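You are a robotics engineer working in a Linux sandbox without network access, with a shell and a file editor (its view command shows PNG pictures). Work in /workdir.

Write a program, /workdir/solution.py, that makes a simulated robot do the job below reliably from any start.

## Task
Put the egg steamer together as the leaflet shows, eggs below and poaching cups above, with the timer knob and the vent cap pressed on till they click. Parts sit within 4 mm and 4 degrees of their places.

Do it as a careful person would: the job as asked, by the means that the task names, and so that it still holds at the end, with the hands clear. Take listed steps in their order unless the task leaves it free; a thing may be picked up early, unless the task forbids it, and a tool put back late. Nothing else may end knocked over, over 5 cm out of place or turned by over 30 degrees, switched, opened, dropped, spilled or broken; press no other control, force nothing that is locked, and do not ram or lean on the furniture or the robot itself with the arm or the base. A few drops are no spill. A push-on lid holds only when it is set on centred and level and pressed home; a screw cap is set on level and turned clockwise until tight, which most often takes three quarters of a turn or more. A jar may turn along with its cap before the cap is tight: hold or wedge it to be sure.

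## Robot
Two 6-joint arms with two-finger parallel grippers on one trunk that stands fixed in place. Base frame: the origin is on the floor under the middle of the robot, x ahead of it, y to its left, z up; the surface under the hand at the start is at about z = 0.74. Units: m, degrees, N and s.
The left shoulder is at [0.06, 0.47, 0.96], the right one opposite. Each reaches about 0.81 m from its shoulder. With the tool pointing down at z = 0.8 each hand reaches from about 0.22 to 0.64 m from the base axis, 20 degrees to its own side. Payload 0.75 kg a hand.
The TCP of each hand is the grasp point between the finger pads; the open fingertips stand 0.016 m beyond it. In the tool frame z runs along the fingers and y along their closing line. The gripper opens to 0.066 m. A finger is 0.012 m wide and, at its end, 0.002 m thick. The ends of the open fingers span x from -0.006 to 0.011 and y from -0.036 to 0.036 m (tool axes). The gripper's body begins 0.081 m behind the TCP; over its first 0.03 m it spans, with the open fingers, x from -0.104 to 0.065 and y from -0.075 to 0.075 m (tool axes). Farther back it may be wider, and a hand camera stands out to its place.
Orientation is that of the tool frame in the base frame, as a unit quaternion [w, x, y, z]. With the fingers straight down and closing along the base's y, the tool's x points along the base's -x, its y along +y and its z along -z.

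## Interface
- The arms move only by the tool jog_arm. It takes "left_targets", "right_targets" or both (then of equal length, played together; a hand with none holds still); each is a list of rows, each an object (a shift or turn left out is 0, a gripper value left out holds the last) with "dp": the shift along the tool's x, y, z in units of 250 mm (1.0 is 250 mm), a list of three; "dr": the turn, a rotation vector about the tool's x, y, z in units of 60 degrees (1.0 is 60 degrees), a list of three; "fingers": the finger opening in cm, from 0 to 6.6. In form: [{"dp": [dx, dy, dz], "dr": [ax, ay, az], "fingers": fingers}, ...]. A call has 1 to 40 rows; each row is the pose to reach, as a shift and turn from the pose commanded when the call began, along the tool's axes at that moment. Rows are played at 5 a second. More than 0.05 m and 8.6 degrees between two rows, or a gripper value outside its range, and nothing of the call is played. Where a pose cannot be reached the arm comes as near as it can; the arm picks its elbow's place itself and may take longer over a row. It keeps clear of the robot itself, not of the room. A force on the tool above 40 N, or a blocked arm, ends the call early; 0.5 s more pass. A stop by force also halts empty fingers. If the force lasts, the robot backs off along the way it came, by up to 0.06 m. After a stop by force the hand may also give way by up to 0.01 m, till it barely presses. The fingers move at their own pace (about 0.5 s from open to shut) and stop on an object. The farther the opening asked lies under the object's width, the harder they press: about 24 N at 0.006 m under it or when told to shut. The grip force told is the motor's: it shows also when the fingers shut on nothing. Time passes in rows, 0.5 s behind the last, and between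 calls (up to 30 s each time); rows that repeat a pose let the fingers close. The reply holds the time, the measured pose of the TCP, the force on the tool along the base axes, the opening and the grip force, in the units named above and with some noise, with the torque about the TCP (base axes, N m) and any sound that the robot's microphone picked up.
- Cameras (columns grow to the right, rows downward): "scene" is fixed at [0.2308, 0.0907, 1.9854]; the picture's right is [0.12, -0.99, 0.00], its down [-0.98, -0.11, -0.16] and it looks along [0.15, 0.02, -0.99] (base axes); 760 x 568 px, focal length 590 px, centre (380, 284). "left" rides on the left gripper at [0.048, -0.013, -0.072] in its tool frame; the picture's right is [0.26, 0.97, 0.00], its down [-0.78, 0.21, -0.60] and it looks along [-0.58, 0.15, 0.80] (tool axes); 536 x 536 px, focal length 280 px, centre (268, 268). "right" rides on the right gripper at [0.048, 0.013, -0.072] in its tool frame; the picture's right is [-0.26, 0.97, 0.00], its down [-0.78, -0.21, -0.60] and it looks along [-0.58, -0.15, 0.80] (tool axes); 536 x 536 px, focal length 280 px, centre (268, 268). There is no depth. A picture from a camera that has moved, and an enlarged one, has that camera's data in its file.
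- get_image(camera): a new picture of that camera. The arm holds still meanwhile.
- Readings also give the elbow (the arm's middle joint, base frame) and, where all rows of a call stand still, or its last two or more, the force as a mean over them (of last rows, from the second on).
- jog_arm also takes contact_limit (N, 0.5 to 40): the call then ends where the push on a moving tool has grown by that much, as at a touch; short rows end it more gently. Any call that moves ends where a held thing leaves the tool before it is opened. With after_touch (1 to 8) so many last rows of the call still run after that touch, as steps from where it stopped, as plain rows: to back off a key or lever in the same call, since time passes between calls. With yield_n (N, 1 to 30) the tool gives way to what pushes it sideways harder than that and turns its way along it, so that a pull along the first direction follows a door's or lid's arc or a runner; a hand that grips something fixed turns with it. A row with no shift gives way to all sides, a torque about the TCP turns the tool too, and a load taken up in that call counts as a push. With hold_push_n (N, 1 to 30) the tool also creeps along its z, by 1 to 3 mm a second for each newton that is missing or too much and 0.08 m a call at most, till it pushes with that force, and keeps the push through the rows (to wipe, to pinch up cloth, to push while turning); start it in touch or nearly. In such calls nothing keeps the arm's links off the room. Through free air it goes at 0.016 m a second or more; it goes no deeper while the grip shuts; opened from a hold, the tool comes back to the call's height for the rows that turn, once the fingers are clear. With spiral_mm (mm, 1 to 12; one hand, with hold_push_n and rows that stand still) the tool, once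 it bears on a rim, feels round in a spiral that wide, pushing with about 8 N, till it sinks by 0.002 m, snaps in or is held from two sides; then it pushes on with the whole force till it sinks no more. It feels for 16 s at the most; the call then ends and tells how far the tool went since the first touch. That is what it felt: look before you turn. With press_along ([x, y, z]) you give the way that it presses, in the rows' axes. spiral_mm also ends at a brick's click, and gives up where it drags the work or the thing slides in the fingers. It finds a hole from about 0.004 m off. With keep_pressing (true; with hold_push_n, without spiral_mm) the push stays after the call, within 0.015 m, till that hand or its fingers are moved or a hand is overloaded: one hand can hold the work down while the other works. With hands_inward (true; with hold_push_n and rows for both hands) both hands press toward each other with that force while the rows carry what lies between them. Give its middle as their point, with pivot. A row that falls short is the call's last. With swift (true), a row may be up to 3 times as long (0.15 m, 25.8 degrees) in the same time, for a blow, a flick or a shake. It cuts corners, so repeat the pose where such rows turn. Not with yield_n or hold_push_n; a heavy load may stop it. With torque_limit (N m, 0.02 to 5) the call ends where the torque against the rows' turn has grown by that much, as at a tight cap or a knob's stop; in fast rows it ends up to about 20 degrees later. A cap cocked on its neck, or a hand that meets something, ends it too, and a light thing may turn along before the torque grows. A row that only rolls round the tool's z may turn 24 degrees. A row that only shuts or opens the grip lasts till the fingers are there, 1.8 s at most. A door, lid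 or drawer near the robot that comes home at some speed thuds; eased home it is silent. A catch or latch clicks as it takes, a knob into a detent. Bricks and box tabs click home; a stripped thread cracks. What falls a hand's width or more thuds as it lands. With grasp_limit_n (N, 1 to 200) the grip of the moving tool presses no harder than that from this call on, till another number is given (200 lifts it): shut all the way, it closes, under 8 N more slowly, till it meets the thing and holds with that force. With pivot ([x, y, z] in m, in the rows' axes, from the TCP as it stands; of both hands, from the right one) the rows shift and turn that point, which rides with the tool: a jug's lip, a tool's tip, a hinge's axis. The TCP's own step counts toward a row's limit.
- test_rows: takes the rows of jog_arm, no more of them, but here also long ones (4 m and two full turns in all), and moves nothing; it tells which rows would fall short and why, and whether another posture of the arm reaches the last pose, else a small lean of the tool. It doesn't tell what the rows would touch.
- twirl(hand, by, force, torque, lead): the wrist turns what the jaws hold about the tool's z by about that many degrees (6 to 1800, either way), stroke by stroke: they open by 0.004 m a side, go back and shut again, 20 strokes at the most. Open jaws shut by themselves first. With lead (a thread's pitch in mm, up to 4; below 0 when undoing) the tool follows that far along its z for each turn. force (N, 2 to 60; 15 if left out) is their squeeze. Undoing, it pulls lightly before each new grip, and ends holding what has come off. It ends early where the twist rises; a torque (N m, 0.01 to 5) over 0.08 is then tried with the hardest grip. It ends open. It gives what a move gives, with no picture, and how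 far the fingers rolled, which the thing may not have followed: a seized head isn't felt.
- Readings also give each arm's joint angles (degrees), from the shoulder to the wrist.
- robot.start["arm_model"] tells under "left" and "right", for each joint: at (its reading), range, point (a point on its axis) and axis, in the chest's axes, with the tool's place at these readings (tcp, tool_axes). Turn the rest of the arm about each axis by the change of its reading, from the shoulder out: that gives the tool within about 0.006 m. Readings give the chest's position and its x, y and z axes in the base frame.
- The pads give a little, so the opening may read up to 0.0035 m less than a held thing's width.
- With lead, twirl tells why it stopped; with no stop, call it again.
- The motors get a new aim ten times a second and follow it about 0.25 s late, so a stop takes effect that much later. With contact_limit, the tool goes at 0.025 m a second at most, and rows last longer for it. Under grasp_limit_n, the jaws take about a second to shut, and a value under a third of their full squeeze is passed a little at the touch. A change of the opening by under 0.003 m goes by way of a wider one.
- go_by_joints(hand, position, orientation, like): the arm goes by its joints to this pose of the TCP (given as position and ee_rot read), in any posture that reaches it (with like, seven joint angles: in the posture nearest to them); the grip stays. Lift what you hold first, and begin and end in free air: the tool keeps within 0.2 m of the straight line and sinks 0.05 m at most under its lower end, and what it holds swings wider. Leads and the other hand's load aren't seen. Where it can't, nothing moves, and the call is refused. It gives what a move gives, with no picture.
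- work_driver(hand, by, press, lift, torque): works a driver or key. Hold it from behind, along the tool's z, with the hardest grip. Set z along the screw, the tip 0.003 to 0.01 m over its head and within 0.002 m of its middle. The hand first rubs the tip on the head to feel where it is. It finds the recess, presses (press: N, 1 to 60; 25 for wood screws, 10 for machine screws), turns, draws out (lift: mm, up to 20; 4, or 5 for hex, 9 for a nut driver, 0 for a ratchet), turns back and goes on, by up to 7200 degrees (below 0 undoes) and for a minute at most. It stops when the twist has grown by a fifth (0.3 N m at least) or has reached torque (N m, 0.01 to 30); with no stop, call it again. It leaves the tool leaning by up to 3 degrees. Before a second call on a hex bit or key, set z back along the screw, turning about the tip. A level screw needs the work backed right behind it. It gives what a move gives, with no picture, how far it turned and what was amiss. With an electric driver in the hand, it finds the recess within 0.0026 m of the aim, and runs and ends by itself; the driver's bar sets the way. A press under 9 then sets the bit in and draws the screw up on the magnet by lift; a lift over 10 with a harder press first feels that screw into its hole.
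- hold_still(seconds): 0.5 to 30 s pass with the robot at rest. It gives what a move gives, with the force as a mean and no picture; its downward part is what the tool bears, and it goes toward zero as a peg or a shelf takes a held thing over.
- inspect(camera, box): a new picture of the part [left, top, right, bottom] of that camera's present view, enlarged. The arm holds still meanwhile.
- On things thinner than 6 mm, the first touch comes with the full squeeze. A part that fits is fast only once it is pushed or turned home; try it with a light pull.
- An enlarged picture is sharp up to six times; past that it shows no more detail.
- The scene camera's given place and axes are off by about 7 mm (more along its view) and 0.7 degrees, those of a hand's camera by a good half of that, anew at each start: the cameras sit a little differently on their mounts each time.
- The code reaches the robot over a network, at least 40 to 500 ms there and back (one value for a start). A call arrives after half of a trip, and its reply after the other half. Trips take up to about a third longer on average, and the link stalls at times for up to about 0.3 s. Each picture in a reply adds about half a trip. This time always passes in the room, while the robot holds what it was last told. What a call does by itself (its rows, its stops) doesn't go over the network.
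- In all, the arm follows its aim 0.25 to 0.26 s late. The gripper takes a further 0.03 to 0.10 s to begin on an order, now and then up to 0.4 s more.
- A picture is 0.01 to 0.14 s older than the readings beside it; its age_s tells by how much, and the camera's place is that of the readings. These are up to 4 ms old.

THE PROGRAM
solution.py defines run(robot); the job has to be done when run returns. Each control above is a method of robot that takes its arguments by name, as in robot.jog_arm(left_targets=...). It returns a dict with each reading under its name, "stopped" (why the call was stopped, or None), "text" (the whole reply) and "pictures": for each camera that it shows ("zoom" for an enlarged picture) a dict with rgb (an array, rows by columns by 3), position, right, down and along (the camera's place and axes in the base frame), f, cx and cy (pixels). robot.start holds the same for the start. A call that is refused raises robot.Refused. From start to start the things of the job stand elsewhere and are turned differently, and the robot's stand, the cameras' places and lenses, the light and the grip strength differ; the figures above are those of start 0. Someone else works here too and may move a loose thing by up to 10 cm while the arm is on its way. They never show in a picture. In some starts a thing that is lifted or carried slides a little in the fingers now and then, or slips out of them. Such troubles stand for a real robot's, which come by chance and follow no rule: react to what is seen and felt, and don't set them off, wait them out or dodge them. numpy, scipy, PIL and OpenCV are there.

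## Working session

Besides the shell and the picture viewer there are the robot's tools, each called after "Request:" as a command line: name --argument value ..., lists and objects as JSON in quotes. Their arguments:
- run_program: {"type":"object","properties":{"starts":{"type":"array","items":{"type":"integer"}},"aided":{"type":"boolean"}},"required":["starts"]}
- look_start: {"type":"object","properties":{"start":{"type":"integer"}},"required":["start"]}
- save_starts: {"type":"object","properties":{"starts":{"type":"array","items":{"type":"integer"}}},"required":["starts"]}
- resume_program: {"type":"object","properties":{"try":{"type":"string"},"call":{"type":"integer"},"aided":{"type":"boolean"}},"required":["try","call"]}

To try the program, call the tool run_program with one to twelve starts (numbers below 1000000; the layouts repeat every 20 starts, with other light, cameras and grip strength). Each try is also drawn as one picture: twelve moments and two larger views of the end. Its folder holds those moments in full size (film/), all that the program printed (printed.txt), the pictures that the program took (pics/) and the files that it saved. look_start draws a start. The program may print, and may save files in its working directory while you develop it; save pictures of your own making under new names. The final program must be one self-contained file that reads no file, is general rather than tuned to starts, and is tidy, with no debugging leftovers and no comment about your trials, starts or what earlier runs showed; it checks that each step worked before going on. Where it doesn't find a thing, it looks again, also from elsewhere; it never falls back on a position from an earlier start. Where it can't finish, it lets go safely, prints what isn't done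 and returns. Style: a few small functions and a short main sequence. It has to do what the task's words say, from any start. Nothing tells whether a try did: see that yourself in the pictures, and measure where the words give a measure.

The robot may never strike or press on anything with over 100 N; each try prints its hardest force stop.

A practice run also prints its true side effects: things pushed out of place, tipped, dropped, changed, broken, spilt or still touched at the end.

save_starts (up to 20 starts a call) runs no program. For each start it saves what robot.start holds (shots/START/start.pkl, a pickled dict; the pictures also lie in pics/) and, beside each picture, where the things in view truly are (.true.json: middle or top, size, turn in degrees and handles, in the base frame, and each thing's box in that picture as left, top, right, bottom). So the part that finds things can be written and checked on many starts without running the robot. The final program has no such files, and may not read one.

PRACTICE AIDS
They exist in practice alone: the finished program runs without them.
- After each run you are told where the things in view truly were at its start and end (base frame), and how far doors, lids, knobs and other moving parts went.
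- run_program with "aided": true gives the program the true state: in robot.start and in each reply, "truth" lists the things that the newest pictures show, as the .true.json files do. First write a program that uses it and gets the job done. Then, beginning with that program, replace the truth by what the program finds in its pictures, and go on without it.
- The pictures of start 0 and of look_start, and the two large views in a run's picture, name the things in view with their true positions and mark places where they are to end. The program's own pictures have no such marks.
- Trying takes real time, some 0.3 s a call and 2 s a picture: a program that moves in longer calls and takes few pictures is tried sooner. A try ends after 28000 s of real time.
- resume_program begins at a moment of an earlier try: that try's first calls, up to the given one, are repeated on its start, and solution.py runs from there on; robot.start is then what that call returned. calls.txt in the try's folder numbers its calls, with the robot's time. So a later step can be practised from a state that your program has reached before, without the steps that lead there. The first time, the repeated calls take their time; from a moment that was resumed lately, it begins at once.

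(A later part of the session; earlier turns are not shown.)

Request:
run_program --starts '[41,42,43,46,50,51,52,53,55,56,57,59]' --aided true

```text
start 41: the program ran to its end; ended at 2621 s after 1509 calls; force stops 0; side effects: none; picture: runs/022_start41/film.png
truly, at the start (base frame, m): steamer base middle [0.581, 0.042, 0.772], turned -90.0 degrees; egg rack middle [0.37, 0.467, 0.779], turned -112.0 degrees; brown egg middle [0.611, 0.286, 0.76], turned 44.0 degrees; brown egg middle [0.422, 0.189, 0.781], turned -90.0 degrees; brown egg middle [0.325, 0.18, 0.778], turned -41.0 degrees; brown egg middle [0.519, 0.207, 0.76], turned -85.0 degrees; brown egg middle [0.449, -0.077, 0.778], turned 105.0 degrees; steam ring middle [0.602, 0.43, 0.78], turned -8.0 degrees; poaching tier middle [0.417, -0.28, 0.778], turned -90.0 degrees; poaching cup middle [0.29, 0.261, 0.761], turned 106.0 degrees; poaching cup middle [0.532, 0.289, 0.755], turned 151.0 degrees; poaching cup middle [0.354, 0.099, 0.765], turned -90.0 degrees; poaching cup middle [0.354, 0.021, 0.765], turned -90.0 degrees; domed lid middle [0.613, -0.28, 0.796], turned -90.0 degrees; water beaker middle [0.354, -0.052, 0.78], turned -90.0 degrees; vent cap middle [0.387, -0.144, 0.758], turned 157.0 degrees
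truly, at the end (base frame, m): steamer base middle [0.561, 0.083, 0.772], turned -100.0 degrees; egg rack middle [0.565, 0.12, 0.811], turned 45.0 degrees; brown egg middle [0.588, 0.165, 0.815], turned -107.0 degrees; brown egg middle [0.521, 0.098, 0.815], turned 152.0 degrees; brown egg middle [0.614, 0.113, 0.814], turned 67.0 degrees; brown egg middle [0.573, 0.071, 0.815], turned 84.0 degrees; brown egg middle [0.53, 0.156, 0.815], turned 178.0 degrees; steam ring middle [0.566, 0.119, 0.828], turned -62.0 degrees; poaching tier middle [0.566, 0.12, 0.879], turned -11.0 degrees; poaching cup middle [0.517, 0.129, 0.877], turned -56.0 degrees; poaching cup middle [0.558, 0.07, 0.877], turned 157.0 degrees; poaching cup middle [0.575, 0.169, 0.877], turned -90.0 degrees; poaching cup middle [0.616, 0.11, 0.877], turned -116.0 degrees; domed lid middle [0.567, 0.119, 0.908], turned -29.0 degrees; water beaker middle [0.577, -0.013, 0.792], turned 142.0 degrees; vent cap middle [0.567, 0.119, 0.955], turned 128.0 degrees
The steamer is assembled.

start 42: the program ran to its end; ended at 1373 s after 753 calls; force stops 0; side effects: none; picture: runs/022_start42/film.png
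truly, at the start (base frame, m): steamer base middle [0.53, -0.005, 0.772], turned -90.0 degrees; egg rack middle [0.338, 0.428, 0.781], turned -23.0 degrees; brown egg middle [0.424, 0.187, 0.766], turned 116.0 degrees; brown egg middle [0.298, -0.029, 0.778], turned 157.0 degrees; brown egg middle [0.327, -0.185, 0.778], turned -169.0 degrees; brown egg middle [0.433, 0.283, 0.778], turned 170.0 degrees; brown egg middle [0.406, -0.235, 0.76], turned -180.0 degrees; steam ring middle [0.557, 0.458, 0.78], turned -99.0 degrees; poaching tier middle [0.357, -0.361, 0.778], turned -90.0 degrees; poaching cup middle [0.611, 0.305, 0.765], turned -39.0 degrees; poaching cup middle [0.328, 0.253, 0.765], turned -142.0 degrees; poaching cup middle [0.304, 0.049, 0.765], turned -90.0 degrees; poaching cup middle [0.552, 0.179, 0.755], turned -25.0 degrees; domed lid middle [0.558, -0.407, 0.796], turned 96.0 degrees; water beaker middle [0.273, -0.113, 0.78], turned 35.0 degrees; vent cap middle [0.578, -0.172, 0.748], turned -162.0 degrees
truly, at the end (base frame, m): steamer base middle [0.53, -0.005, 0.772], turned -90.0 degrees; egg rack middle [0.531, 0.03, 0.811], turned 54.0 degrees; brown egg middle [0.581, 0.03, 0.814], turned -77.0 degrees; brown egg middle [0.547, -0.017, 0.814], turned -67.0 degrees; brown egg middle [0.491, 0.001, 0.814], turned 104.0 degrees; brown egg middle [0.547, 0.078, 0.815], turned -29.0 degrees; brown egg middle [0.491, 0.06, 0.814], turned 165.0 degrees; steam ring middle [0.531, 0.03, 0.828], turned 163.0 degrees; poaching tier middle [0.529, 0.031, 0.879], turned 90.0 degrees; poaching cup middle [0.53, 0.081, 0.877], turned -57.0 degrees; poaching cup middle [0.58, 0.03, 0.877], turned 55.0 degrees; poaching cup middle [0.53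, -0.019, 0.877], turned -90.0 degrees; poaching cup middle [0.48, 0.03, 0.877], turned -14.0 degrees; domed lid middle [0.53, 0.031, 0.908], turned -120.0 degrees; water beaker middle [0.564, -0.098, 0.792], turned 35.0 degrees; vent cap middle [0.53, 0.031, 0.955], turned -107.0 degrees
The steamer is assembled.

start 43: the program ran to its end; ended at 1677 s after 910 calls; force stops 0; side effects: none; picture: runs/022_start43/film.png
truly, at the start (base frame, m): steamer base middle [0.58, 0.095, 0.772], turned -90.0 degrees; egg rack middle [0.394, 0.533, 0.781], turned -89.0 degrees; brown egg middle [0.609, 0.286, 0.76], turned 92.0 degrees; brown egg middle [0.494, 0.31, 0.76], turned 167.0 degrees; brown egg middle [0.422, 0.173, 0.781], turned -90.0 degrees; brown egg middle [0.422, 0.107, 0.781], turned -90.0 degrees; brown egg middle [0.394, -0.044, 0.77], turned 177.0 degrees; steam ring middle [0.638, 0.485, 0.78], turned 172.0 degrees; poaching tier middle [0.417, -0.23, 0.778], turned -90.0 degrees; poaching cup middle [0.573, 0.253, 0.755], turned -90.0 degrees; poaching cup middle [0.364, 0.403, 0.765], turned 34.0 degrees; poaching cup middle [0.449, -0.098, 0.765], turned 16.0 degrees; poaching cup middle [0.308, 0.002, 0.761], turned 92.0 degrees; domed lid middle [0.613, -0.23, 0.796], turned -90.0 degrees; water beaker middle [0.302, 0.158, 0.77], turned -166.0 degrees; vent cap middle [0.58, -0.075, 0.748], turned 142.0 degrees
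truly, at the end (base frame, m): steamer base middle [0.58, 0.095, 0.772], turned -90.0 degrees; egg rack middle [0.581, 0.132, 0.811], turned -89.0 degrees; brown egg middle [0.539, 0.161, 0.815], turned 0.0 degrees; brown egg middle [0.595, 0.18, 0.814], turned -95.0 degrees; brown egg middle [0.631, 0.133, 0.814], turned 168.0 degrees; brown egg middle [0.597, 0.085, 0.815], turned -42.0 degrees; brown egg middle [0.541, 0.102, 0.814], turned 5.0 degrees; steam ring middle [0.58, 0.13, 0.828], turned 110.0 degrees; poaching tier middle [0.581, 0.131, 0.879], turned -90.0 degrees; poaching cup middle [0.631, 0.131, 0.877], turned -50.0 degrees; poaching cup middle [0.581, 0.181, 0.877], turned 77.0 degrees; poaching cup middle [0.531, 0.13, 0.877], turned 25.0 degrees; poaching cup middle [0.581, 0.08, 0.877], turned -151.0 degrees; domed lid middle [0.579, 0.13, 0.908], turned -46.0 degrees; water beaker middle [0.614, 0.003, 0.792], turned 131.0 degrees; vent cap middle [0.579, 0.13, 0.955], turned 58.0 degrees
The steamer is assembled.

start 46: the program ran to its end; ended at 1614 s after 871 calls; force stops 0; side effects: none; picture: runs/022_start46/film.png
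truly, at the start (base frame, m): steamer base middle [0.606, -0.142, 0.772], turned -176.0 degrees; egg rack middle [0.416, 0.252, 0.781], turned -18.0 degrees; brown egg middle [0.683, 0.055, 0.768], turned -149.0 degrees; brown egg middle [0.582, -0.329, 0.76], turned 166.0 degrees; brown egg middle [0.37, -0.311, 0.77], turned 61.0 degrees; brown egg middle [0.422, -0.143, 0.781], turned -90.0 degrees; brown egg middle [0.486, -0.284, 0.76], turned -142.0 degrees; steam ring middle [0.639, 0.247, 0.78], turned 9.0 degrees; poaching tier middle [0.393, -0.573, 0.778], turned -75.0 degrees; poaching cup middle [0.312, 0.096, 0.762], turned -92.0 degrees; poaching cup middle [0.499, 0.064, 0.755], turned 43.0 degrees; poaching cup middle [0.342, -0.047, 0.765], turned 39.0 degrees; poaching cup middle [0.302, -0.165, 0.76], turned -167.0 degrees; domed lid middle [0.623, -0.51, 0.796], turned -88.0 degrees; water beaker middle [0.336, -0.242, 0.78], turned -157.0 degrees; vent cap middle [0.662, -0.363, 0.748], turned -109.0 degrees
truly, at the end (base frame, m): steamer base middle [0.606, -0.142, 0.772], turned -176.0 degrees; egg rack middle [0.639, -0.139, 0.811], turned -32.0 degrees; brown egg middle [0.593, -0.157, 0.815], turned 75.0 degrees; brown egg middle [0.607, -0.1, 0.814], turned -73.0 degrees; brown egg middle [0.688, -0.151, 0.815], turned -31.0 degrees; brown egg middle [0.642, -0.189, 0.814], turned 169.0 degrees; steam ring middle [0.641, -0.139, 0.828], turned 15.0 degrees; poaching tier middle [0.641, -0.139, 0.879], turned 94.0 degrees; poaching cup middle [0.638, -0.089, 0.877], turned 145.0 degrees; poaching cup middle [0.592, -0.142, 0.877], turned 38.0 degrees; poaching cup middle [0.645, -0.189, 0.877], turned 54.0 degrees; poaching cup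 middle [0.691, -0.133, 0.877], turned 26.0 degrees; domed lid middle [0.64, -0.14, 0.908], turned 16.0 degrees; water beaker middle [0.515, -0.184, 0.792], turned -161.0 degrees; vent cap middle [0.64, -0.14, 0.955], turned -49.0 degrees; timer knob middle [0.511, -0.119, 0.785], turned 4.0 degrees
The steamer is assembled.

start 50: the program ran to its end; ended at 1324 s after 711 calls; force stops 0; side effects: none; picture: runs/022_start50/film.png
truly, at the start (base frame, m): steamer base middle [0.513, -0.007, 0.772], turned -90.0 degrees; egg rack middle [0.341, 0.357, 0.781], turned 20.0 degrees; brown egg middle [0.56, 0.17, 0.768], turned -156.0 degrees; brown egg middle [0.425, 0.163, 0.765], turned -40.0 degrees; brown egg middle [0.659, 0.039, 0.768], turned 174.0 degrees; brown egg middle [0.372, 0.007, 0.781], turned -90.0 degrees; brown egg middle [0.314, -0.219, 0.77], turned 16.0 degrees; steam ring middle [0.58, 0.311, 0.78], turned 6.0 degrees; poaching tier middle [0.367, -0.33, 0.778], turned -90.0 degrees; poaching cup middle [0.304, 0.205, 0.765], turned -90.0 degrees; poaching cup middle [0.304, 0.127, 0.765], turned -90.0 degrees; poaching cup middle [0.278, 0.034, 0.765], turned 112.0 degrees; poaching cup middle [0.261, -0.046, 0.762], turned -61.0 degrees; domed lid middle [0.563, -0.33, 0.796], turned -90.0 degrees; water beaker middle [0.376, -0.12, 0.78], turned 175.0 degrees; vent cap middle [0.521, -0.212, 0.748], turned 7.0 degrees
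truly, at the end (base frame, m): steamer base middle [0.499, -0.037, 0.772], turned -81.0 degrees; egg rack middle [0.494, 0.0, 0.811], turned -81.0 degrees; brown egg middle [0.502, 0.049, 0.814], turned -122.0 degrees; brown egg middle [0.543, 0.008, 0.814], turned 139.0 degrees; brown egg middle [0.449, 0.023, 0.815], turned -87.0 degrees; brown egg middle [0.458, -0.035, 0.814], turned -104.0 degrees; brown egg middle [0.517, -0.045, 0.814], turned -150.0 degrees; steam ring middle [0.493, -0.002, 0.828], turned 29.0 degrees; poaching tier middle [0.493, -0.001, 0.879], turned -171.0 degrees; poaching cup middle [0.443, -0.009, 0.877], turned -153.0 degrees; poaching cup middle [0.485, 0.048, 0.877], turned -91.0 degrees; poaching cup middle [0.5, -0.05, 0.877], turned 40.0 degrees; poaching cup middle [0.542, 0.007, 0.877], turned 149.0 degrees; domed lid middle [0.491, -0.002, 0.908], turned -91.0 degrees; water beaker middle [0.548, -0.124, 0.792], turned 166.0 degrees; vent cap middle [0.491, -0.002, 0.955], turned -41.0 degrees
The steamer is assembled.

start 51: the program ran to its end; ended at 1581 s after 919 calls; force stops 0; side effects: none; picture: runs/022_start51/film.png
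truly, at the start (base frame, m): steamer base middle [0.575, -0.053, 0.772], turned -87.0 degrees; egg rack middle [0.369, 0.335, 0.781], turned 10.0 degrees; brown egg middle [0.659, 0.263, 0.77], turned 178.0 degrees; brown egg middle [0.506, 0.112, 0.76], turned -119.0 degrees; brown egg middle [0.643, 0.196, 0.76], turned 111.0 degrees; brown egg middle [0.565, 0.162, 0.76], turned -165.0 degrees; brown egg middle [0.422, -0.109, 0.781], turned -90.0 degrees; steam ring middle [0.608, 0.418, 0.78], turned 79.0 degrees; poaching tier middle [0.415, -0.415, 0.778], turned -92.0 degrees; poaching cup middle [0.305, 0.152, 0.76], turned 14.0 degrees; poaching cup middle [0.327, 0.077, 0.765], turned -20.0 degrees; poaching cup middle [0.305, -0.034, 0.76], turned -32.0 degrees; poaching cup middle [0.433, -0.242, 0.765], turned 159.0 degrees; domed lid middle [0.617, -0.454, 0.796], turned -174.0 degrees; water beaker middle [0.328, -0.16, 0.78], turned -101.0 degrees; vent cap middle [0.688, -0.247, 0.748], turned -33.0 degrees
truly, at the end (base frame, m): steamer base middle [0.575, -0.053, 0.772], turned -87.0 degrees; egg rack middle [0.573, -0.018, 0.811], turned -154.0 degrees; brown egg middle [0.423, -0.106, 0.78], turned 55.0 degrees; brown egg middle [0.595, -0.063, 0.814], turned 103.0 degrees; brown egg middle [0.581, 0.032, 0.814], turned -148.0 degrees; brown egg middle [0.538, -0.053, 0.814], turned -140.0 degrees; brown egg middle [0.625, -0.008, 0.812], turned -32.0 degrees; steam ring middle [0.608, 0.418, 0.78], turned 79.0 degrees; poaching tier middle [0.415, -0.415, 0.778], turned -92.0 degrees; poaching cup middle [0.305, 0.152, 0.76], turned 14.0 degrees; poaching cup middle [0.328, 0.077, 0.765], turned -20.0 degrees; poaching cup middle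 [0.306, -0.034, 0.76], turned -31.0 degrees; poaching cup middle [0.435, -0.241, 0.765], turned 159.0 degrees; domed lid middle [0.617, -0.454, 0.796], turned -174.0 degrees; water beaker middle [0.614, -0.144, 0.792], turned -62.0 degrees; vent cap middle [0.688, -0.247, 0.748], turned -33.0 degrees
Not done: egg, ring, tier, cup, lid, cap.

start 52: the program ran to its end; ended at 1950 s after 1073 calls; force stops 0; side effects: none; picture: runs/022_start52/film.png
truly, at the start (base frame, m): steamer base middle [0.62, 0.119, 0.772], turned -91.0 degrees; egg rack middle [0.362, 0.403, 0.778], turned 165.0 degrees; brown egg middle [0.703, 0.26, 0.76], turned 84.0 degrees; brown egg middle [0.422, 0.189, 0.781], turned -90.0 degrees; brown egg middle [0.422, 0.123, 0.781], turned -90.0 degrees; brown egg middle [0.348, -0.057, 0.778], turned 53.0 degrees; brown egg middle [0.526, -0.129, 0.76], turned -155.0 degrees; steam ring middle [0.616, 0.514, 0.78], turned -155.0 degrees; poaching tier middle [0.417, -0.28, 0.778], turned -90.0 degrees; poaching cup middle [0.302, 0.197, 0.763], turned 53.0 degrees; poaching cup middle [0.603, 0.288, 0.755], turned -9.0 degrees; poaching cup middle [0.354, 0.116, 0.765], turned 124.0 degrees; poaching cup middle [0.451, -0.081, 0.765], turned 179.0 degrees; domed lid middle [0.613, -0.28, 0.796], turned -90.0 degrees; water beaker middle [0.426, -0.142, 0.78], turned -159.0 degrees; vent cap middle [0.316, -0.148, 0.754], turned 176.0 degrees
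truly, at the end (base frame, m): steamer base middle [0.62, 0.119, 0.772], turned -91.0 degrees; egg rack middle [0.621, 0.156, 0.811], turned -19.0 degrees; brown egg middle [0.582, 0.186, 0.815], turned -160.0 degrees; brown egg middle [0.671, 0.155, 0.814], turned 175.0 degrees; brown egg middle [0.636, 0.109, 0.815], turned 53.0 degrees; brown egg middle [0.638, 0.203, 0.815], turned 109.0 degrees; brown egg middle [0.581, 0.127, 0.814], turned 67.0 degrees; steam ring middle [0.621, 0.155, 0.828], turned 131.0 degrees; poaching tier middle [0.621, 0.155, 0.879], turned -1.0 degrees; poaching cup middle [0.622, 0.205, 0.877], turned 123.0 degrees; poaching cup middle [0.671, 0.155, 0.877], turned 53.0 degrees; poaching cup middle [0.62, 0.105, 0.877], turned -104.0 degrees; poaching cup middle [0.571, 0.156, 0.877], turned 178.0 degrees; domed lid middle [0.622, 0.155, 0.908], turned -28.0 degrees; water beaker middle [0.652, 0.027, 0.792], turned -151.0 degrees; vent cap middle [0.622, 0.155, 0.955], turned -34.0 degrees
The steamer is assembled.

start 53: the program ran to its end; ended at 2675 s after 1562 calls; force stops 0; side effects: none; picture: runs/022_start53/film.png
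truly, at the start (base frame, m): steamer base middle [0.58, 0.095, 0.772], turned -90.0 degrees; egg rack middle [0.398, 0.552, 0.781], turned -18.0 degrees; brown egg middle [0.691, 0.333, 0.768], turned -7.0 degrees; brown egg middle [0.397, 0.417, 0.778], turned -136.0 degrees; brown egg middle [0.606, 0.268, 0.768], turned 31.0 degrees; brown egg middle [0.407, 0.116, 0.781], turned -91.0 degrees; brown egg middle [0.399, -0.067, 0.778], turned -165.0 degrees; steam ring middle [0.611, 0.54, 0.78], turned -111.0 degrees; poaching tier middle [0.389, -0.283, 0.778], turned 3.0 degrees; poaching cup middle [0.282, 0.342, 0.761], turned -108.0 degrees; poaching cup middle [0.516, 0.295, 0.755], turned 76.0 degrees; poaching cup middle [0.34, 0.16, 0.765], turned -91.0 degrees; poaching cup middle [0.338, 0.082, 0.765], turned -91.0 degrees; domed lid middle [0.62, -0.23, 0.796], turned -90.0 degrees; water beaker middle [0.494, -0.133, 0.78], turned 89.0 degrees; vent cap middle [0.353, -0.154, 0.758], turned -50.0 degrees
truly, at the end (base frame, m): steamer base middle [0.58, 0.095, 0.772], turned -90.0 degrees; egg rack middle [0.578, 0.132, 0.811], turned -89.0 degrees; brown egg middle [0.539, 0.102, 0.815], turned 44.0 degrees; brown egg middle [0.594, 0.084, 0.814], turned 149.0 degrees; brown egg middle [0.537, 0.161, 0.814], turned -67.0 degrees; brown egg middle [0.628, 0.133, 0.814], turned 140.0 degrees; brown egg middle [0.593, 0.179, 0.814], turned 167.0 degrees; steam ring middle [0.579, 0.13, 0.828], turned -115.0 degrees; poaching tier middle [0.579, 0.13, 0.879], turned 0.0 degrees; poaching cup middle [0.392, 0.426, 0.771], turned 8.0 degrees; poaching cup middle [0.63, 0.129, 0.877], turned 154.0 degrees; poaching cup middle [0.579, 0.18, 0.877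], turned -83.0 degrees; poaching cup middle [0.578, 0.079, 0.877], turned 43.0 degrees; domed lid middle [0.62, -0.23, 0.796], turned -90.0 degrees; water beaker middle [0.614, 0.002, 0.792], turned 170.0 degrees; vent cap middle [0.353, -0.154, 0.758], turned -50.0 degrees
Not done: cup, lid, cap.

start 55: the program ran to its end; ended at 2219 s after 1179 calls; force stops 0; side effects: none; picture: runs/022_start55/film.png
truly, at the start (base frame, m): steamer base middle [0.629, -0.093, 0.772], turned 96.0 degrees; egg rack middle [0.385, 0.29, 0.781], turned -34.0 degrees; brown egg middle [0.435, 0.044, 0.781], turned -93.0 degrees; brown egg middle [0.359, -0.065, 0.778], turned -95.0 degrees; brown egg middle [0.429, -0.088, 0.781], turned -93.0 degrees; brown egg middle [0.518, -0.194, 0.76], turned -44.0 degrees; brown egg middle [0.336, -0.161, 0.778], turned 156.0 degrees; steam ring middle [0.62, 0.299, 0.78], turned 117.0 degrees; poaching tier middle [0.417, -0.48, 0.778], turned -90.0 degrees; poaching cup middle [0.41, 0.137, 0.765], turned -174.0 degrees; poaching cup middle [0.352, 0.007, 0.765], turned -169.0 degrees; poaching cup middle [0.305, 0.117, 0.76], turned 112.0 degrees; poaching cup middle [0.32, -0.312, 0.765], turned -56.0 degrees; domed lid middle [0.613, -0.48, 0.796], turned -90.0 degrees; water beaker middle [0.533, -0.346, 0.77], turned 80.0 degrees; vent cap middle [0.607, -0.269, 0.748], turned 134.0 degrees
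truly, at the end (base frame, m): steamer base middle [0.629, -0.093, 0.772], turned 96.0 degrees; egg rack middle [0.63, -0.128, 0.811], turned -121.0 degrees; brown egg middle [0.619, -0.176, 0.814], turned 109.0 degrees; brown egg middle [0.58, -0.132, 0.815], turned -65.0 degrees; steam ring middle [0.631, -0.128, 0.828], turned 44.0 degrees; poaching tier middle [0.631, -0.13, 0.879], turned -174.0 degrees; poaching cup middle [0.637, -0.179, 0.877], turned 164.0 degrees; poaching cup middle [0.625, -0.078, 0.877], turned 46.0 degrees; poaching cup middle [0.582, -0.135, 0.877], turned 62.0 degrees; poaching cup middle [0.681, -0.123, 0.877], turned 112.0 degrees; domed lid middle [0.631, -0.13, 0.908], turned -111.0 degrees; water beaker middle [0.586, -0.004, 0.792], turned -148.0 degrees; vent cap middle [0.631, -0.13, 0.955], turned 94.0 degrees; timer knob middle [0.65, 0.002, 0.784], turned 154.0 degrees; right parts board middle [0.515, -0.48, 0.745], turned -90.0 degrees
The steamer is assembled.

start 56: the program ran to its end; ended at 3232 s after 1386 calls; force stops 0; side effects: none; picture: runs/022_start56/film.png
truly, at the start (base frame, m): steamer base middle [0.58, -0.055, 0.772], turned -90.0 degrees; egg rack middle [0.386, 0.365, 0.781], turned 75.0 degrees; brown egg middle [0.655, 0.202, 0.76], turned 125.0 degrees; brown egg middle [0.513, 0.149, 0.76], turned 53.0 degrees; brown egg middle [0.486, -0.234, 0.767], turned -101.0 degrees; brown egg middle [0.426, -0.055, 0.781], turned -88.0 degrees; brown egg middle [0.428, -0.121, 0.781], turned -88.0 degrees; steam ring middle [0.614, 0.403, 0.78], turned 104.0 degrees; poaching tier middle [0.415, -0.41, 0.778], turned -88.0 degrees; poaching cup middle [0.402, 0.211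, 0.761], turned 152.0 degrees; poaching cup middle [0.474, 0.107, 0.755], turned 0.0 degrees; poaching cup middle [0.329, -0.012, 0.765], turned 109.0 degrees; poaching cup middle [0.308, 0.081, 0.761], turned -168.0 degrees; domed lid middle [0.628, -0.332, 0.796], turned 94.0 degrees; water beaker middle [0.362, -0.167, 0.78], turned -88.0 degrees; vent cap middle [0.422, 0.075, 0.758], turned -78.0 degrees
truly, at the end (base frame, m): steamer base middle [0.58, -0.055, 0.772], turned -90.0 degrees; egg rack middle [0.58, -0.02, 0.811], turned -90.0 degrees; brown egg middle [0.539, -0.049, 0.814], turned 41.0 degrees; brown egg middle [0.539, 0.009, 0.814], turned -156.0 degrees; brown egg middle [0.595, -0.068, 0.814], turned 156.0 degrees; brown egg middle [0.595, 0.028, 0.814], turned -49.0 degrees; brown egg middle [0.63, -0.02, 0.814], turned 149.0 degrees; steam ring middle [0.579, -0.019, 0.828], turned 7.0 degrees; poaching tier middle [0.579, -0.019, 0.879], turned -180.0 degrees; poaching cup middle [0.578, 0.031, 0.877], turned -153.0 degrees; poaching cup middle [0.529, -0.019, 0.877], turned -53.0 degrees; poaching cup middle [0.58, -0.069, 0.877], turned 38.0 degrees; poaching cup middle [0.628, -0.018, 0.877], turned 54.0 degrees; domed lid middle [0.579, -0.017, 0.908], turned 55.0 degrees; water beaker middle [0.614, -0.148, 0.792], turned -160.0 degrees; vent cap middle [0.579, -0.017, 0.955], turned 120.0 degrees
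The steamer is assembled.

start 57: the program ran to its end; ended at 2349 s after 1132 calls; force stops 0; side effects: none; picture: runs/022_start57/film.png
truly, at the start (base frame, m): steamer base middle [0.58, -0.055, 0.772], turned -90.0 degrees; egg rack middle [0.379, 0.372, 0.781], turned 109.0 degrees; brown egg middle [0.472, 0.122, 0.767], turned -140.0 degrees; brown egg middle [0.375, 0.063, 0.774], turned -131.0 degrees; brown egg middle [0.532, -0.26, 0.761], turned -40.0 degrees; brown egg middle [0.463, -0.264, 0.764], turned 104.0 degrees; brown egg middle [0.527, 0.148, 0.76], turned -88.0 degrees; steam ring middle [0.615, 0.299, 0.78], turned -162.0 degrees; poaching tier middle [0.386, -0.391, 0.778], turned -3.0 degrees; poaching cup middle [0.455, 0.211, 0.763], turned 151.0 degrees; poaching cup middle [0.304, 0.176, 0.76], turned 121.0 degrees; poaching cup middle [0.354, -0.001, 0.765], turned -90.0 degrees; poaching cup middle [0.354, -0.079, 0.765], turned -90.0 degrees; domed lid middle [0.613, -0.38, 0.796], turned -90.0 degrees; water beaker middle [0.339, -0.225, 0.78], turned -57.0 degrees; vent cap middle [0.619, -0.234, 0.748], turned 100.0 degrees
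truly, at the end (base frame, m): steamer base middle [0.582, -0.054, 0.772], turned -90.0 degrees; egg rack middle [0.581, -0.016, 0.811], turned -162.0 degrees; brown egg middle [0.597, 0.031, 0.814], turned -14.0 degrees; brown egg middle [0.632, -0.017, 0.814], turned -140.0 degrees; brown egg middle [0.597, -0.064, 0.815], turned 87.0 degrees; brown egg middle [0.54, -0.045, 0.814], turned -104.0 degrees; brown egg middle [0.541, 0.014, 0.814], turned -14.0 degrees; steam ring middle [0.581, -0.016, 0.828], turned 110.0 degrees; poaching tier middle [0.581, -0.017, 0.879], turned -91.0 degrees; poaching cup middle [0.582, 0.034, 0.877], turned -148.0 degrees; poaching cup middle [0.532, -0.016, 0.877], turned -100.0 degrees; poaching cup middle [0.581, -0.066, 0.877], turned -91.0 degrees; poaching cup middle [0.631, -0.017, 0.877], turned 133.0 degrees; domed lid middle [0.58, -0.019, 0.908], turned -135.0 degrees; water beaker middle [0.614, -0.147, 0.792], turned -139.0 degrees; vent cap middle [0.58, -0.019, 0.955], turned 54.0 degrees
The steamer is assembled.

start 59: the program ran to its end; ended at 1904 s after 1043 calls; force stops 0; side effects: none; picture: runs/022_start59/film.png
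truly, at the start (base frame, m): steamer base middle [0.57, -0.161, 0.772], turned -89.0 degrees; egg rack middle [0.412, 0.274, 0.781], turned 35.0 degrees; brown egg middle [0.54, 0.063, 0.76], turned -94.0 degrees; brown egg middle [0.35, -0.006, 0.778], turned -84.0 degrees; brown egg middle [0.653, 0.089, 0.76], turned -164.0 degrees; brown egg middle [0.423, -0.278, 0.778], turned -171.0 degrees; brown egg middle [0.413, -0.217, 0.781], turned -90.0 degrees; steam ring middle [0.621, 0.243, 0.78], turned -88.0 degrees; poaching tier middle [0.417, -0.48, 0.778], turned -90.0 degrees; poaching cup middle [0.323, 0.073, 0.765], turned -54.0 degrees; poaching cup middle [0.476, 0.044, 0.755], turned 10.0 degrees; poaching cup middle [0.346, -0.109, 0.765], turned -90.0 degrees; poaching cup middle [0.346, -0.187, 0.765], turned -90.0 degrees; domed lid middle [0.613, -0.48, 0.796], turned -90.0 degrees; water beaker middle [0.331, -0.257, 0.78], turned 14.0 degrees; vent cap middle [0.711, -0.277, 0.748], turned -157.0 degrees
truly, at the end (base frame, m): steamer base middle [0.57, -0.161, 0.772], turned -89.0 degrees; egg rack middle [0.569, -0.124, 0.811], turned 53.0 degrees; brown egg middle [0.584, -0.172, 0.814], turned 94.0 degrees; brown egg middle [0.585, -0.077, 0.814], turned -77.0 degrees; brown egg middle [0.529, -0.153, 0.814], turned -6.0 degrees; brown egg middle [0.529, -0.094, 0.814], turned 111.0 degrees; brown egg middle [0.619, -0.125, 0.814], turned 67.0 degrees; steam ring middle [0.57, -0.125, 0.828], turned -107.0 degrees; poaching tier middle [0.57, -0.125, 0.879], turned 1.0 degrees; poaching cup middle [0.62, -0.123, 0.877], turned -80.0 degrees; poaching cup middle [0.519, -0.125, 0.877], turned 29.0 degrees; poaching cup middle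 [0.569, -0.075, 0.877], turned 0.0 degrees; poaching cup middle [0.571, -0.175, 0.877], turned -89.0 degrees; domed lid middle [0.57, -0.125, 0.908], turned -53.0 degrees; water beaker middle [0.605, -0.253, 0.792], turned -4.0 degrees; vent cap middle [0.57, -0.125, 0.955], turned -141.0 degrees
The steamer is assembled.
```

```bash
cd /workdir; ls runs | tail -15; wc -l dev/*.py
```

```text
020_start31
020_start37
021_start25
022_start41
022_start42
022_start43
022_start46
022_start50
022_start51
022_start52
022_start53
022_start55
022_start56
022_start57
022_start59
   106 dev/a_math.py
   159 dev/b_shape.py
   119 dev/c_parts.py
   220 dev/d_vision.py
   270 dev/e_arm.py
    86 dev/f_room.py
   130 dev/g_sight.py
   135 dev/h_find.py
   147 dev/i_bench.py
   253 dev/j_plan.py
   204 dev/k_act.py
   153 dev/l_job.py
    31 dev/x1.py
    60 dev/x10.py
    24 dev/x11.py
     7 dev/x12.py
    31 dev/x2.py
    21 dev/x3.py
    74 dev/x4.py
    22 dev/x5.py
    15 dev/x6.py
    46 dev/x7.py
    16 dev/x8.py
    22 dev/x9.py
    56 dev/x_lib.py
   128 dev/z_debug.py
  2535 total
```

```bash
cd /workdir; cat tmp/lg.sh tmp/tw.sh; tmp/lg.sh 022_start51 'PRINT|STEP|Setback|CHECK|PLACE|PICK' 170 | tail -70
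```

```text
#!/bin/bash
grep -v "joints allow a turn about the tool's z of: \[[-0-9., ]*\]\"\] None" /workdir/runs/$1/out.txt | grep -E "${2:-PICK|PLACE|CHECK|PRINT|TEXT|Error|File|END}" | sed -E "s/\"(left|right) joints allow[^\"]*\",? ?//; s/  +/ /g; s/\[ /[/g" | cut -c1-${3:-170}
#!/bin/bash
# tw.sh RUN t0 t1 [drop-regex] [width]: log lines in a time window
awk -v a=$2 -v b=$3 '$1+0>=a && $1+0<=b' /workdir/runs/$1/out.txt | grep -vE "${4:-anchor}" | sed -E 's/  +/ /g; s/\[ /[/g' | cut -c1-${5:-150}
 277.1 CHECK knob True [0.7]
 277.1 STEP knob pics 97
 277.1 PICK beaker right [319. -157. 780.] tilt 0 lean 18 call 157 cpu 85
 295.8 PLACE beaker seat [605. -138. 762.] tilt 0 lean 18 call 164
 333.4 CHECK beaker True [0.9]
 333.4 STEP beaker pics 112
 333.4 PICK rack left [356. 339. 770.] tilt 0 lean 36 call 193 cpu 91
 349.3 PLACE rack seat [563. -13. 780.] tilt 0 lean 36 call 199
 390.0 CHECK rack True [0.7]
 390.0 STEP rack rack [-0.4 0.5] -0.3 pics 124
 390.0 PICK egg right [413. -105. 780.] tilt 0 lean 51 call 221 cpu 104
 411.8 PLACE egg seat [612. -9. 786.] tilt 0 lean 51 call 227
 462.5 CHECK egg True [1.9]
 462.5 PICK egg left [646. 268. 770.] tilt 88 lean 30 call 262 cpu 117
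 480.9 PLACE egg seat [575. 37. 786.] tilt 0 lean 60 call 269
 513.8 CHECK egg True [1.6 2. ]
 513.8 PICK egg left [495. 117. 760.] tilt 105 lean 3 call 291 cpu 131
 538.3 PLACE egg rest [411. 121. 786.] tilt 95 lean 8 call 298
 563.7 CHECK egg True [1.8 1.8]
 563.7 PICK egg right [410. 93. 779.] tilt 91 lean 43 call 320 cpu 138
 586.2 PLACE egg seat [582. -58. 786.] tilt 0 lean 48 call 327
 630.3 CHECK egg True [1.9 1.7 0.8]
 630.3 PICK egg left [631. 201. 761.] tilt 104 lean 50 call 357 cpu 149
 650.0 PLACE egg seat [521. 16. 786.] tilt 0 lean 54 call 364
 697.3 CHECK egg False [1.8 1.5 0.5 7.3]
 697.3 PICK egg left [520. 16. 814.] tilt 5 lean 29 call 396 cpu 164
 725.0 PLACE egg seat [521. 16. 786.] tilt 0 lean 24 call 404
 755.8 CHECK egg True [1.5 1.6 0.4 1.8]
 755.8 PICK egg left [553. 167. 760.] tilt 89 lean 5 call 427 cpu 174
 777.1 PLACE egg rest [411. 121. 786.] tilt 95 lean 5 call 434
 804.5 CHECK egg True [1.6 1.7 0.5 1.7]
 804.5 PICK egg right [411. 94. 779.] tilt 96 lean 48 call 457 cpu 183
 828.2 PLACE egg seat [525. -43. 786.] tilt 0 lean 48 call 464
 870.3 CHECK egg False [1.4 1.9 0.8 2.9 13.8]
 870.3 PICK egg right [525. -44. 814.] tilt 10 lean 25 call 492 cpu 196
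 895.7 PLACE egg seat [526. -43. 786.] tilt 0 lean 15 call 499
 923.7 CHECK egg True [1.9 1.8 0.8 2.7 3.3]
 923.7 PRINT forced test
 961.0 CHECK egg False [2.3 3.8 5.7 4. 3.3]
 961.0 PICK egg right [584. -55. 814.] tilt 4 lean 42 call 548 cpu 218
 989.5 PLACE egg seat [586. -55. 786.] tilt 0 lean 45 call 556
1028.4 CHECK egg False [2.4 4.2 3.6 3.1]
1028.4 PICK egg right [585. -56. 814.] tilt 3 lean 39 call 593 cpu 235
1055.3 PLACE egg seat [585. -56. 786.] tilt 0 lean 36 call 600
1080.9 CHECK egg True [2.4 0.6 3.4]
1080.9 PICK egg left [573. 39. 814.] tilt 3 lean 35 call 621 cpu 245
1101.5 PLACE egg seat [573. 39. 786.] tilt 0 lean 33 call 628
1126.0 CHECK egg False [2.6 5.5 0.8 3.6]
1126.0 PICK egg left [573. 39. 815.] tilt 4 lean 39 call 652 cpu 257
1147.8 PLACE egg seat [573. 39. 786.] tilt 0 lean 36 call 658
1184.0 CHECK egg False [2.9 4.4 0.7 3.8]
1184.0 PICK egg left [572. 39. 814.] tilt 2 lean 38 call 690 cpu 275
1210.5 PLACE egg rest [413. -105. 752.] tilt 0 lean 36 call 696
1241.2 CHECK egg True [4. 0.7 3.8]
1241.2 PICK egg left [519. 13. 814.] tilt 3 lean 33 call 720 cpu 285
1268.1 PLACE egg seat [573. 39. 786.] tilt 0 lean 30 call 728
1310.2 CHECK egg False [3.9 0.3 10.8 3.4]
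1310.2 PICK egg left [572. 38. 814.] tilt 8 lean 44 call 761 cpu 301
1336.2 PLACE egg seat [573. 39. 786.] tilt 0 lean 51 call 768
1385.0 CHECK egg False [5.4 1. 10.5 1.9]
1385.0 PICK egg right [612. -7. 814.] tilt 4 lean 40 call 802 cpu 340
1433.3 PLACE egg rest [411. 93. 752.] tilt 0 lean 36 call 808
1436.4 PRINT Setback: stopped in row 8 (right hand): the held thing left the tool; the commanded pose is now the measured one
1446.7 CHECK egg True [1.2 1.3]
1446.7 PRINT Setback: the egg is out of reach
1478.5 CHECK egg True [1.2 1.1]
1478.5 PRINT Setback: the egg is out of reach
1530.3 CHECK egg True [1.4 1.1]
1530.3 PRINT Setback: the egg is out of reach
1580.4 PRINT Not done: egg, ring, tier, cup, lid, cap.
```

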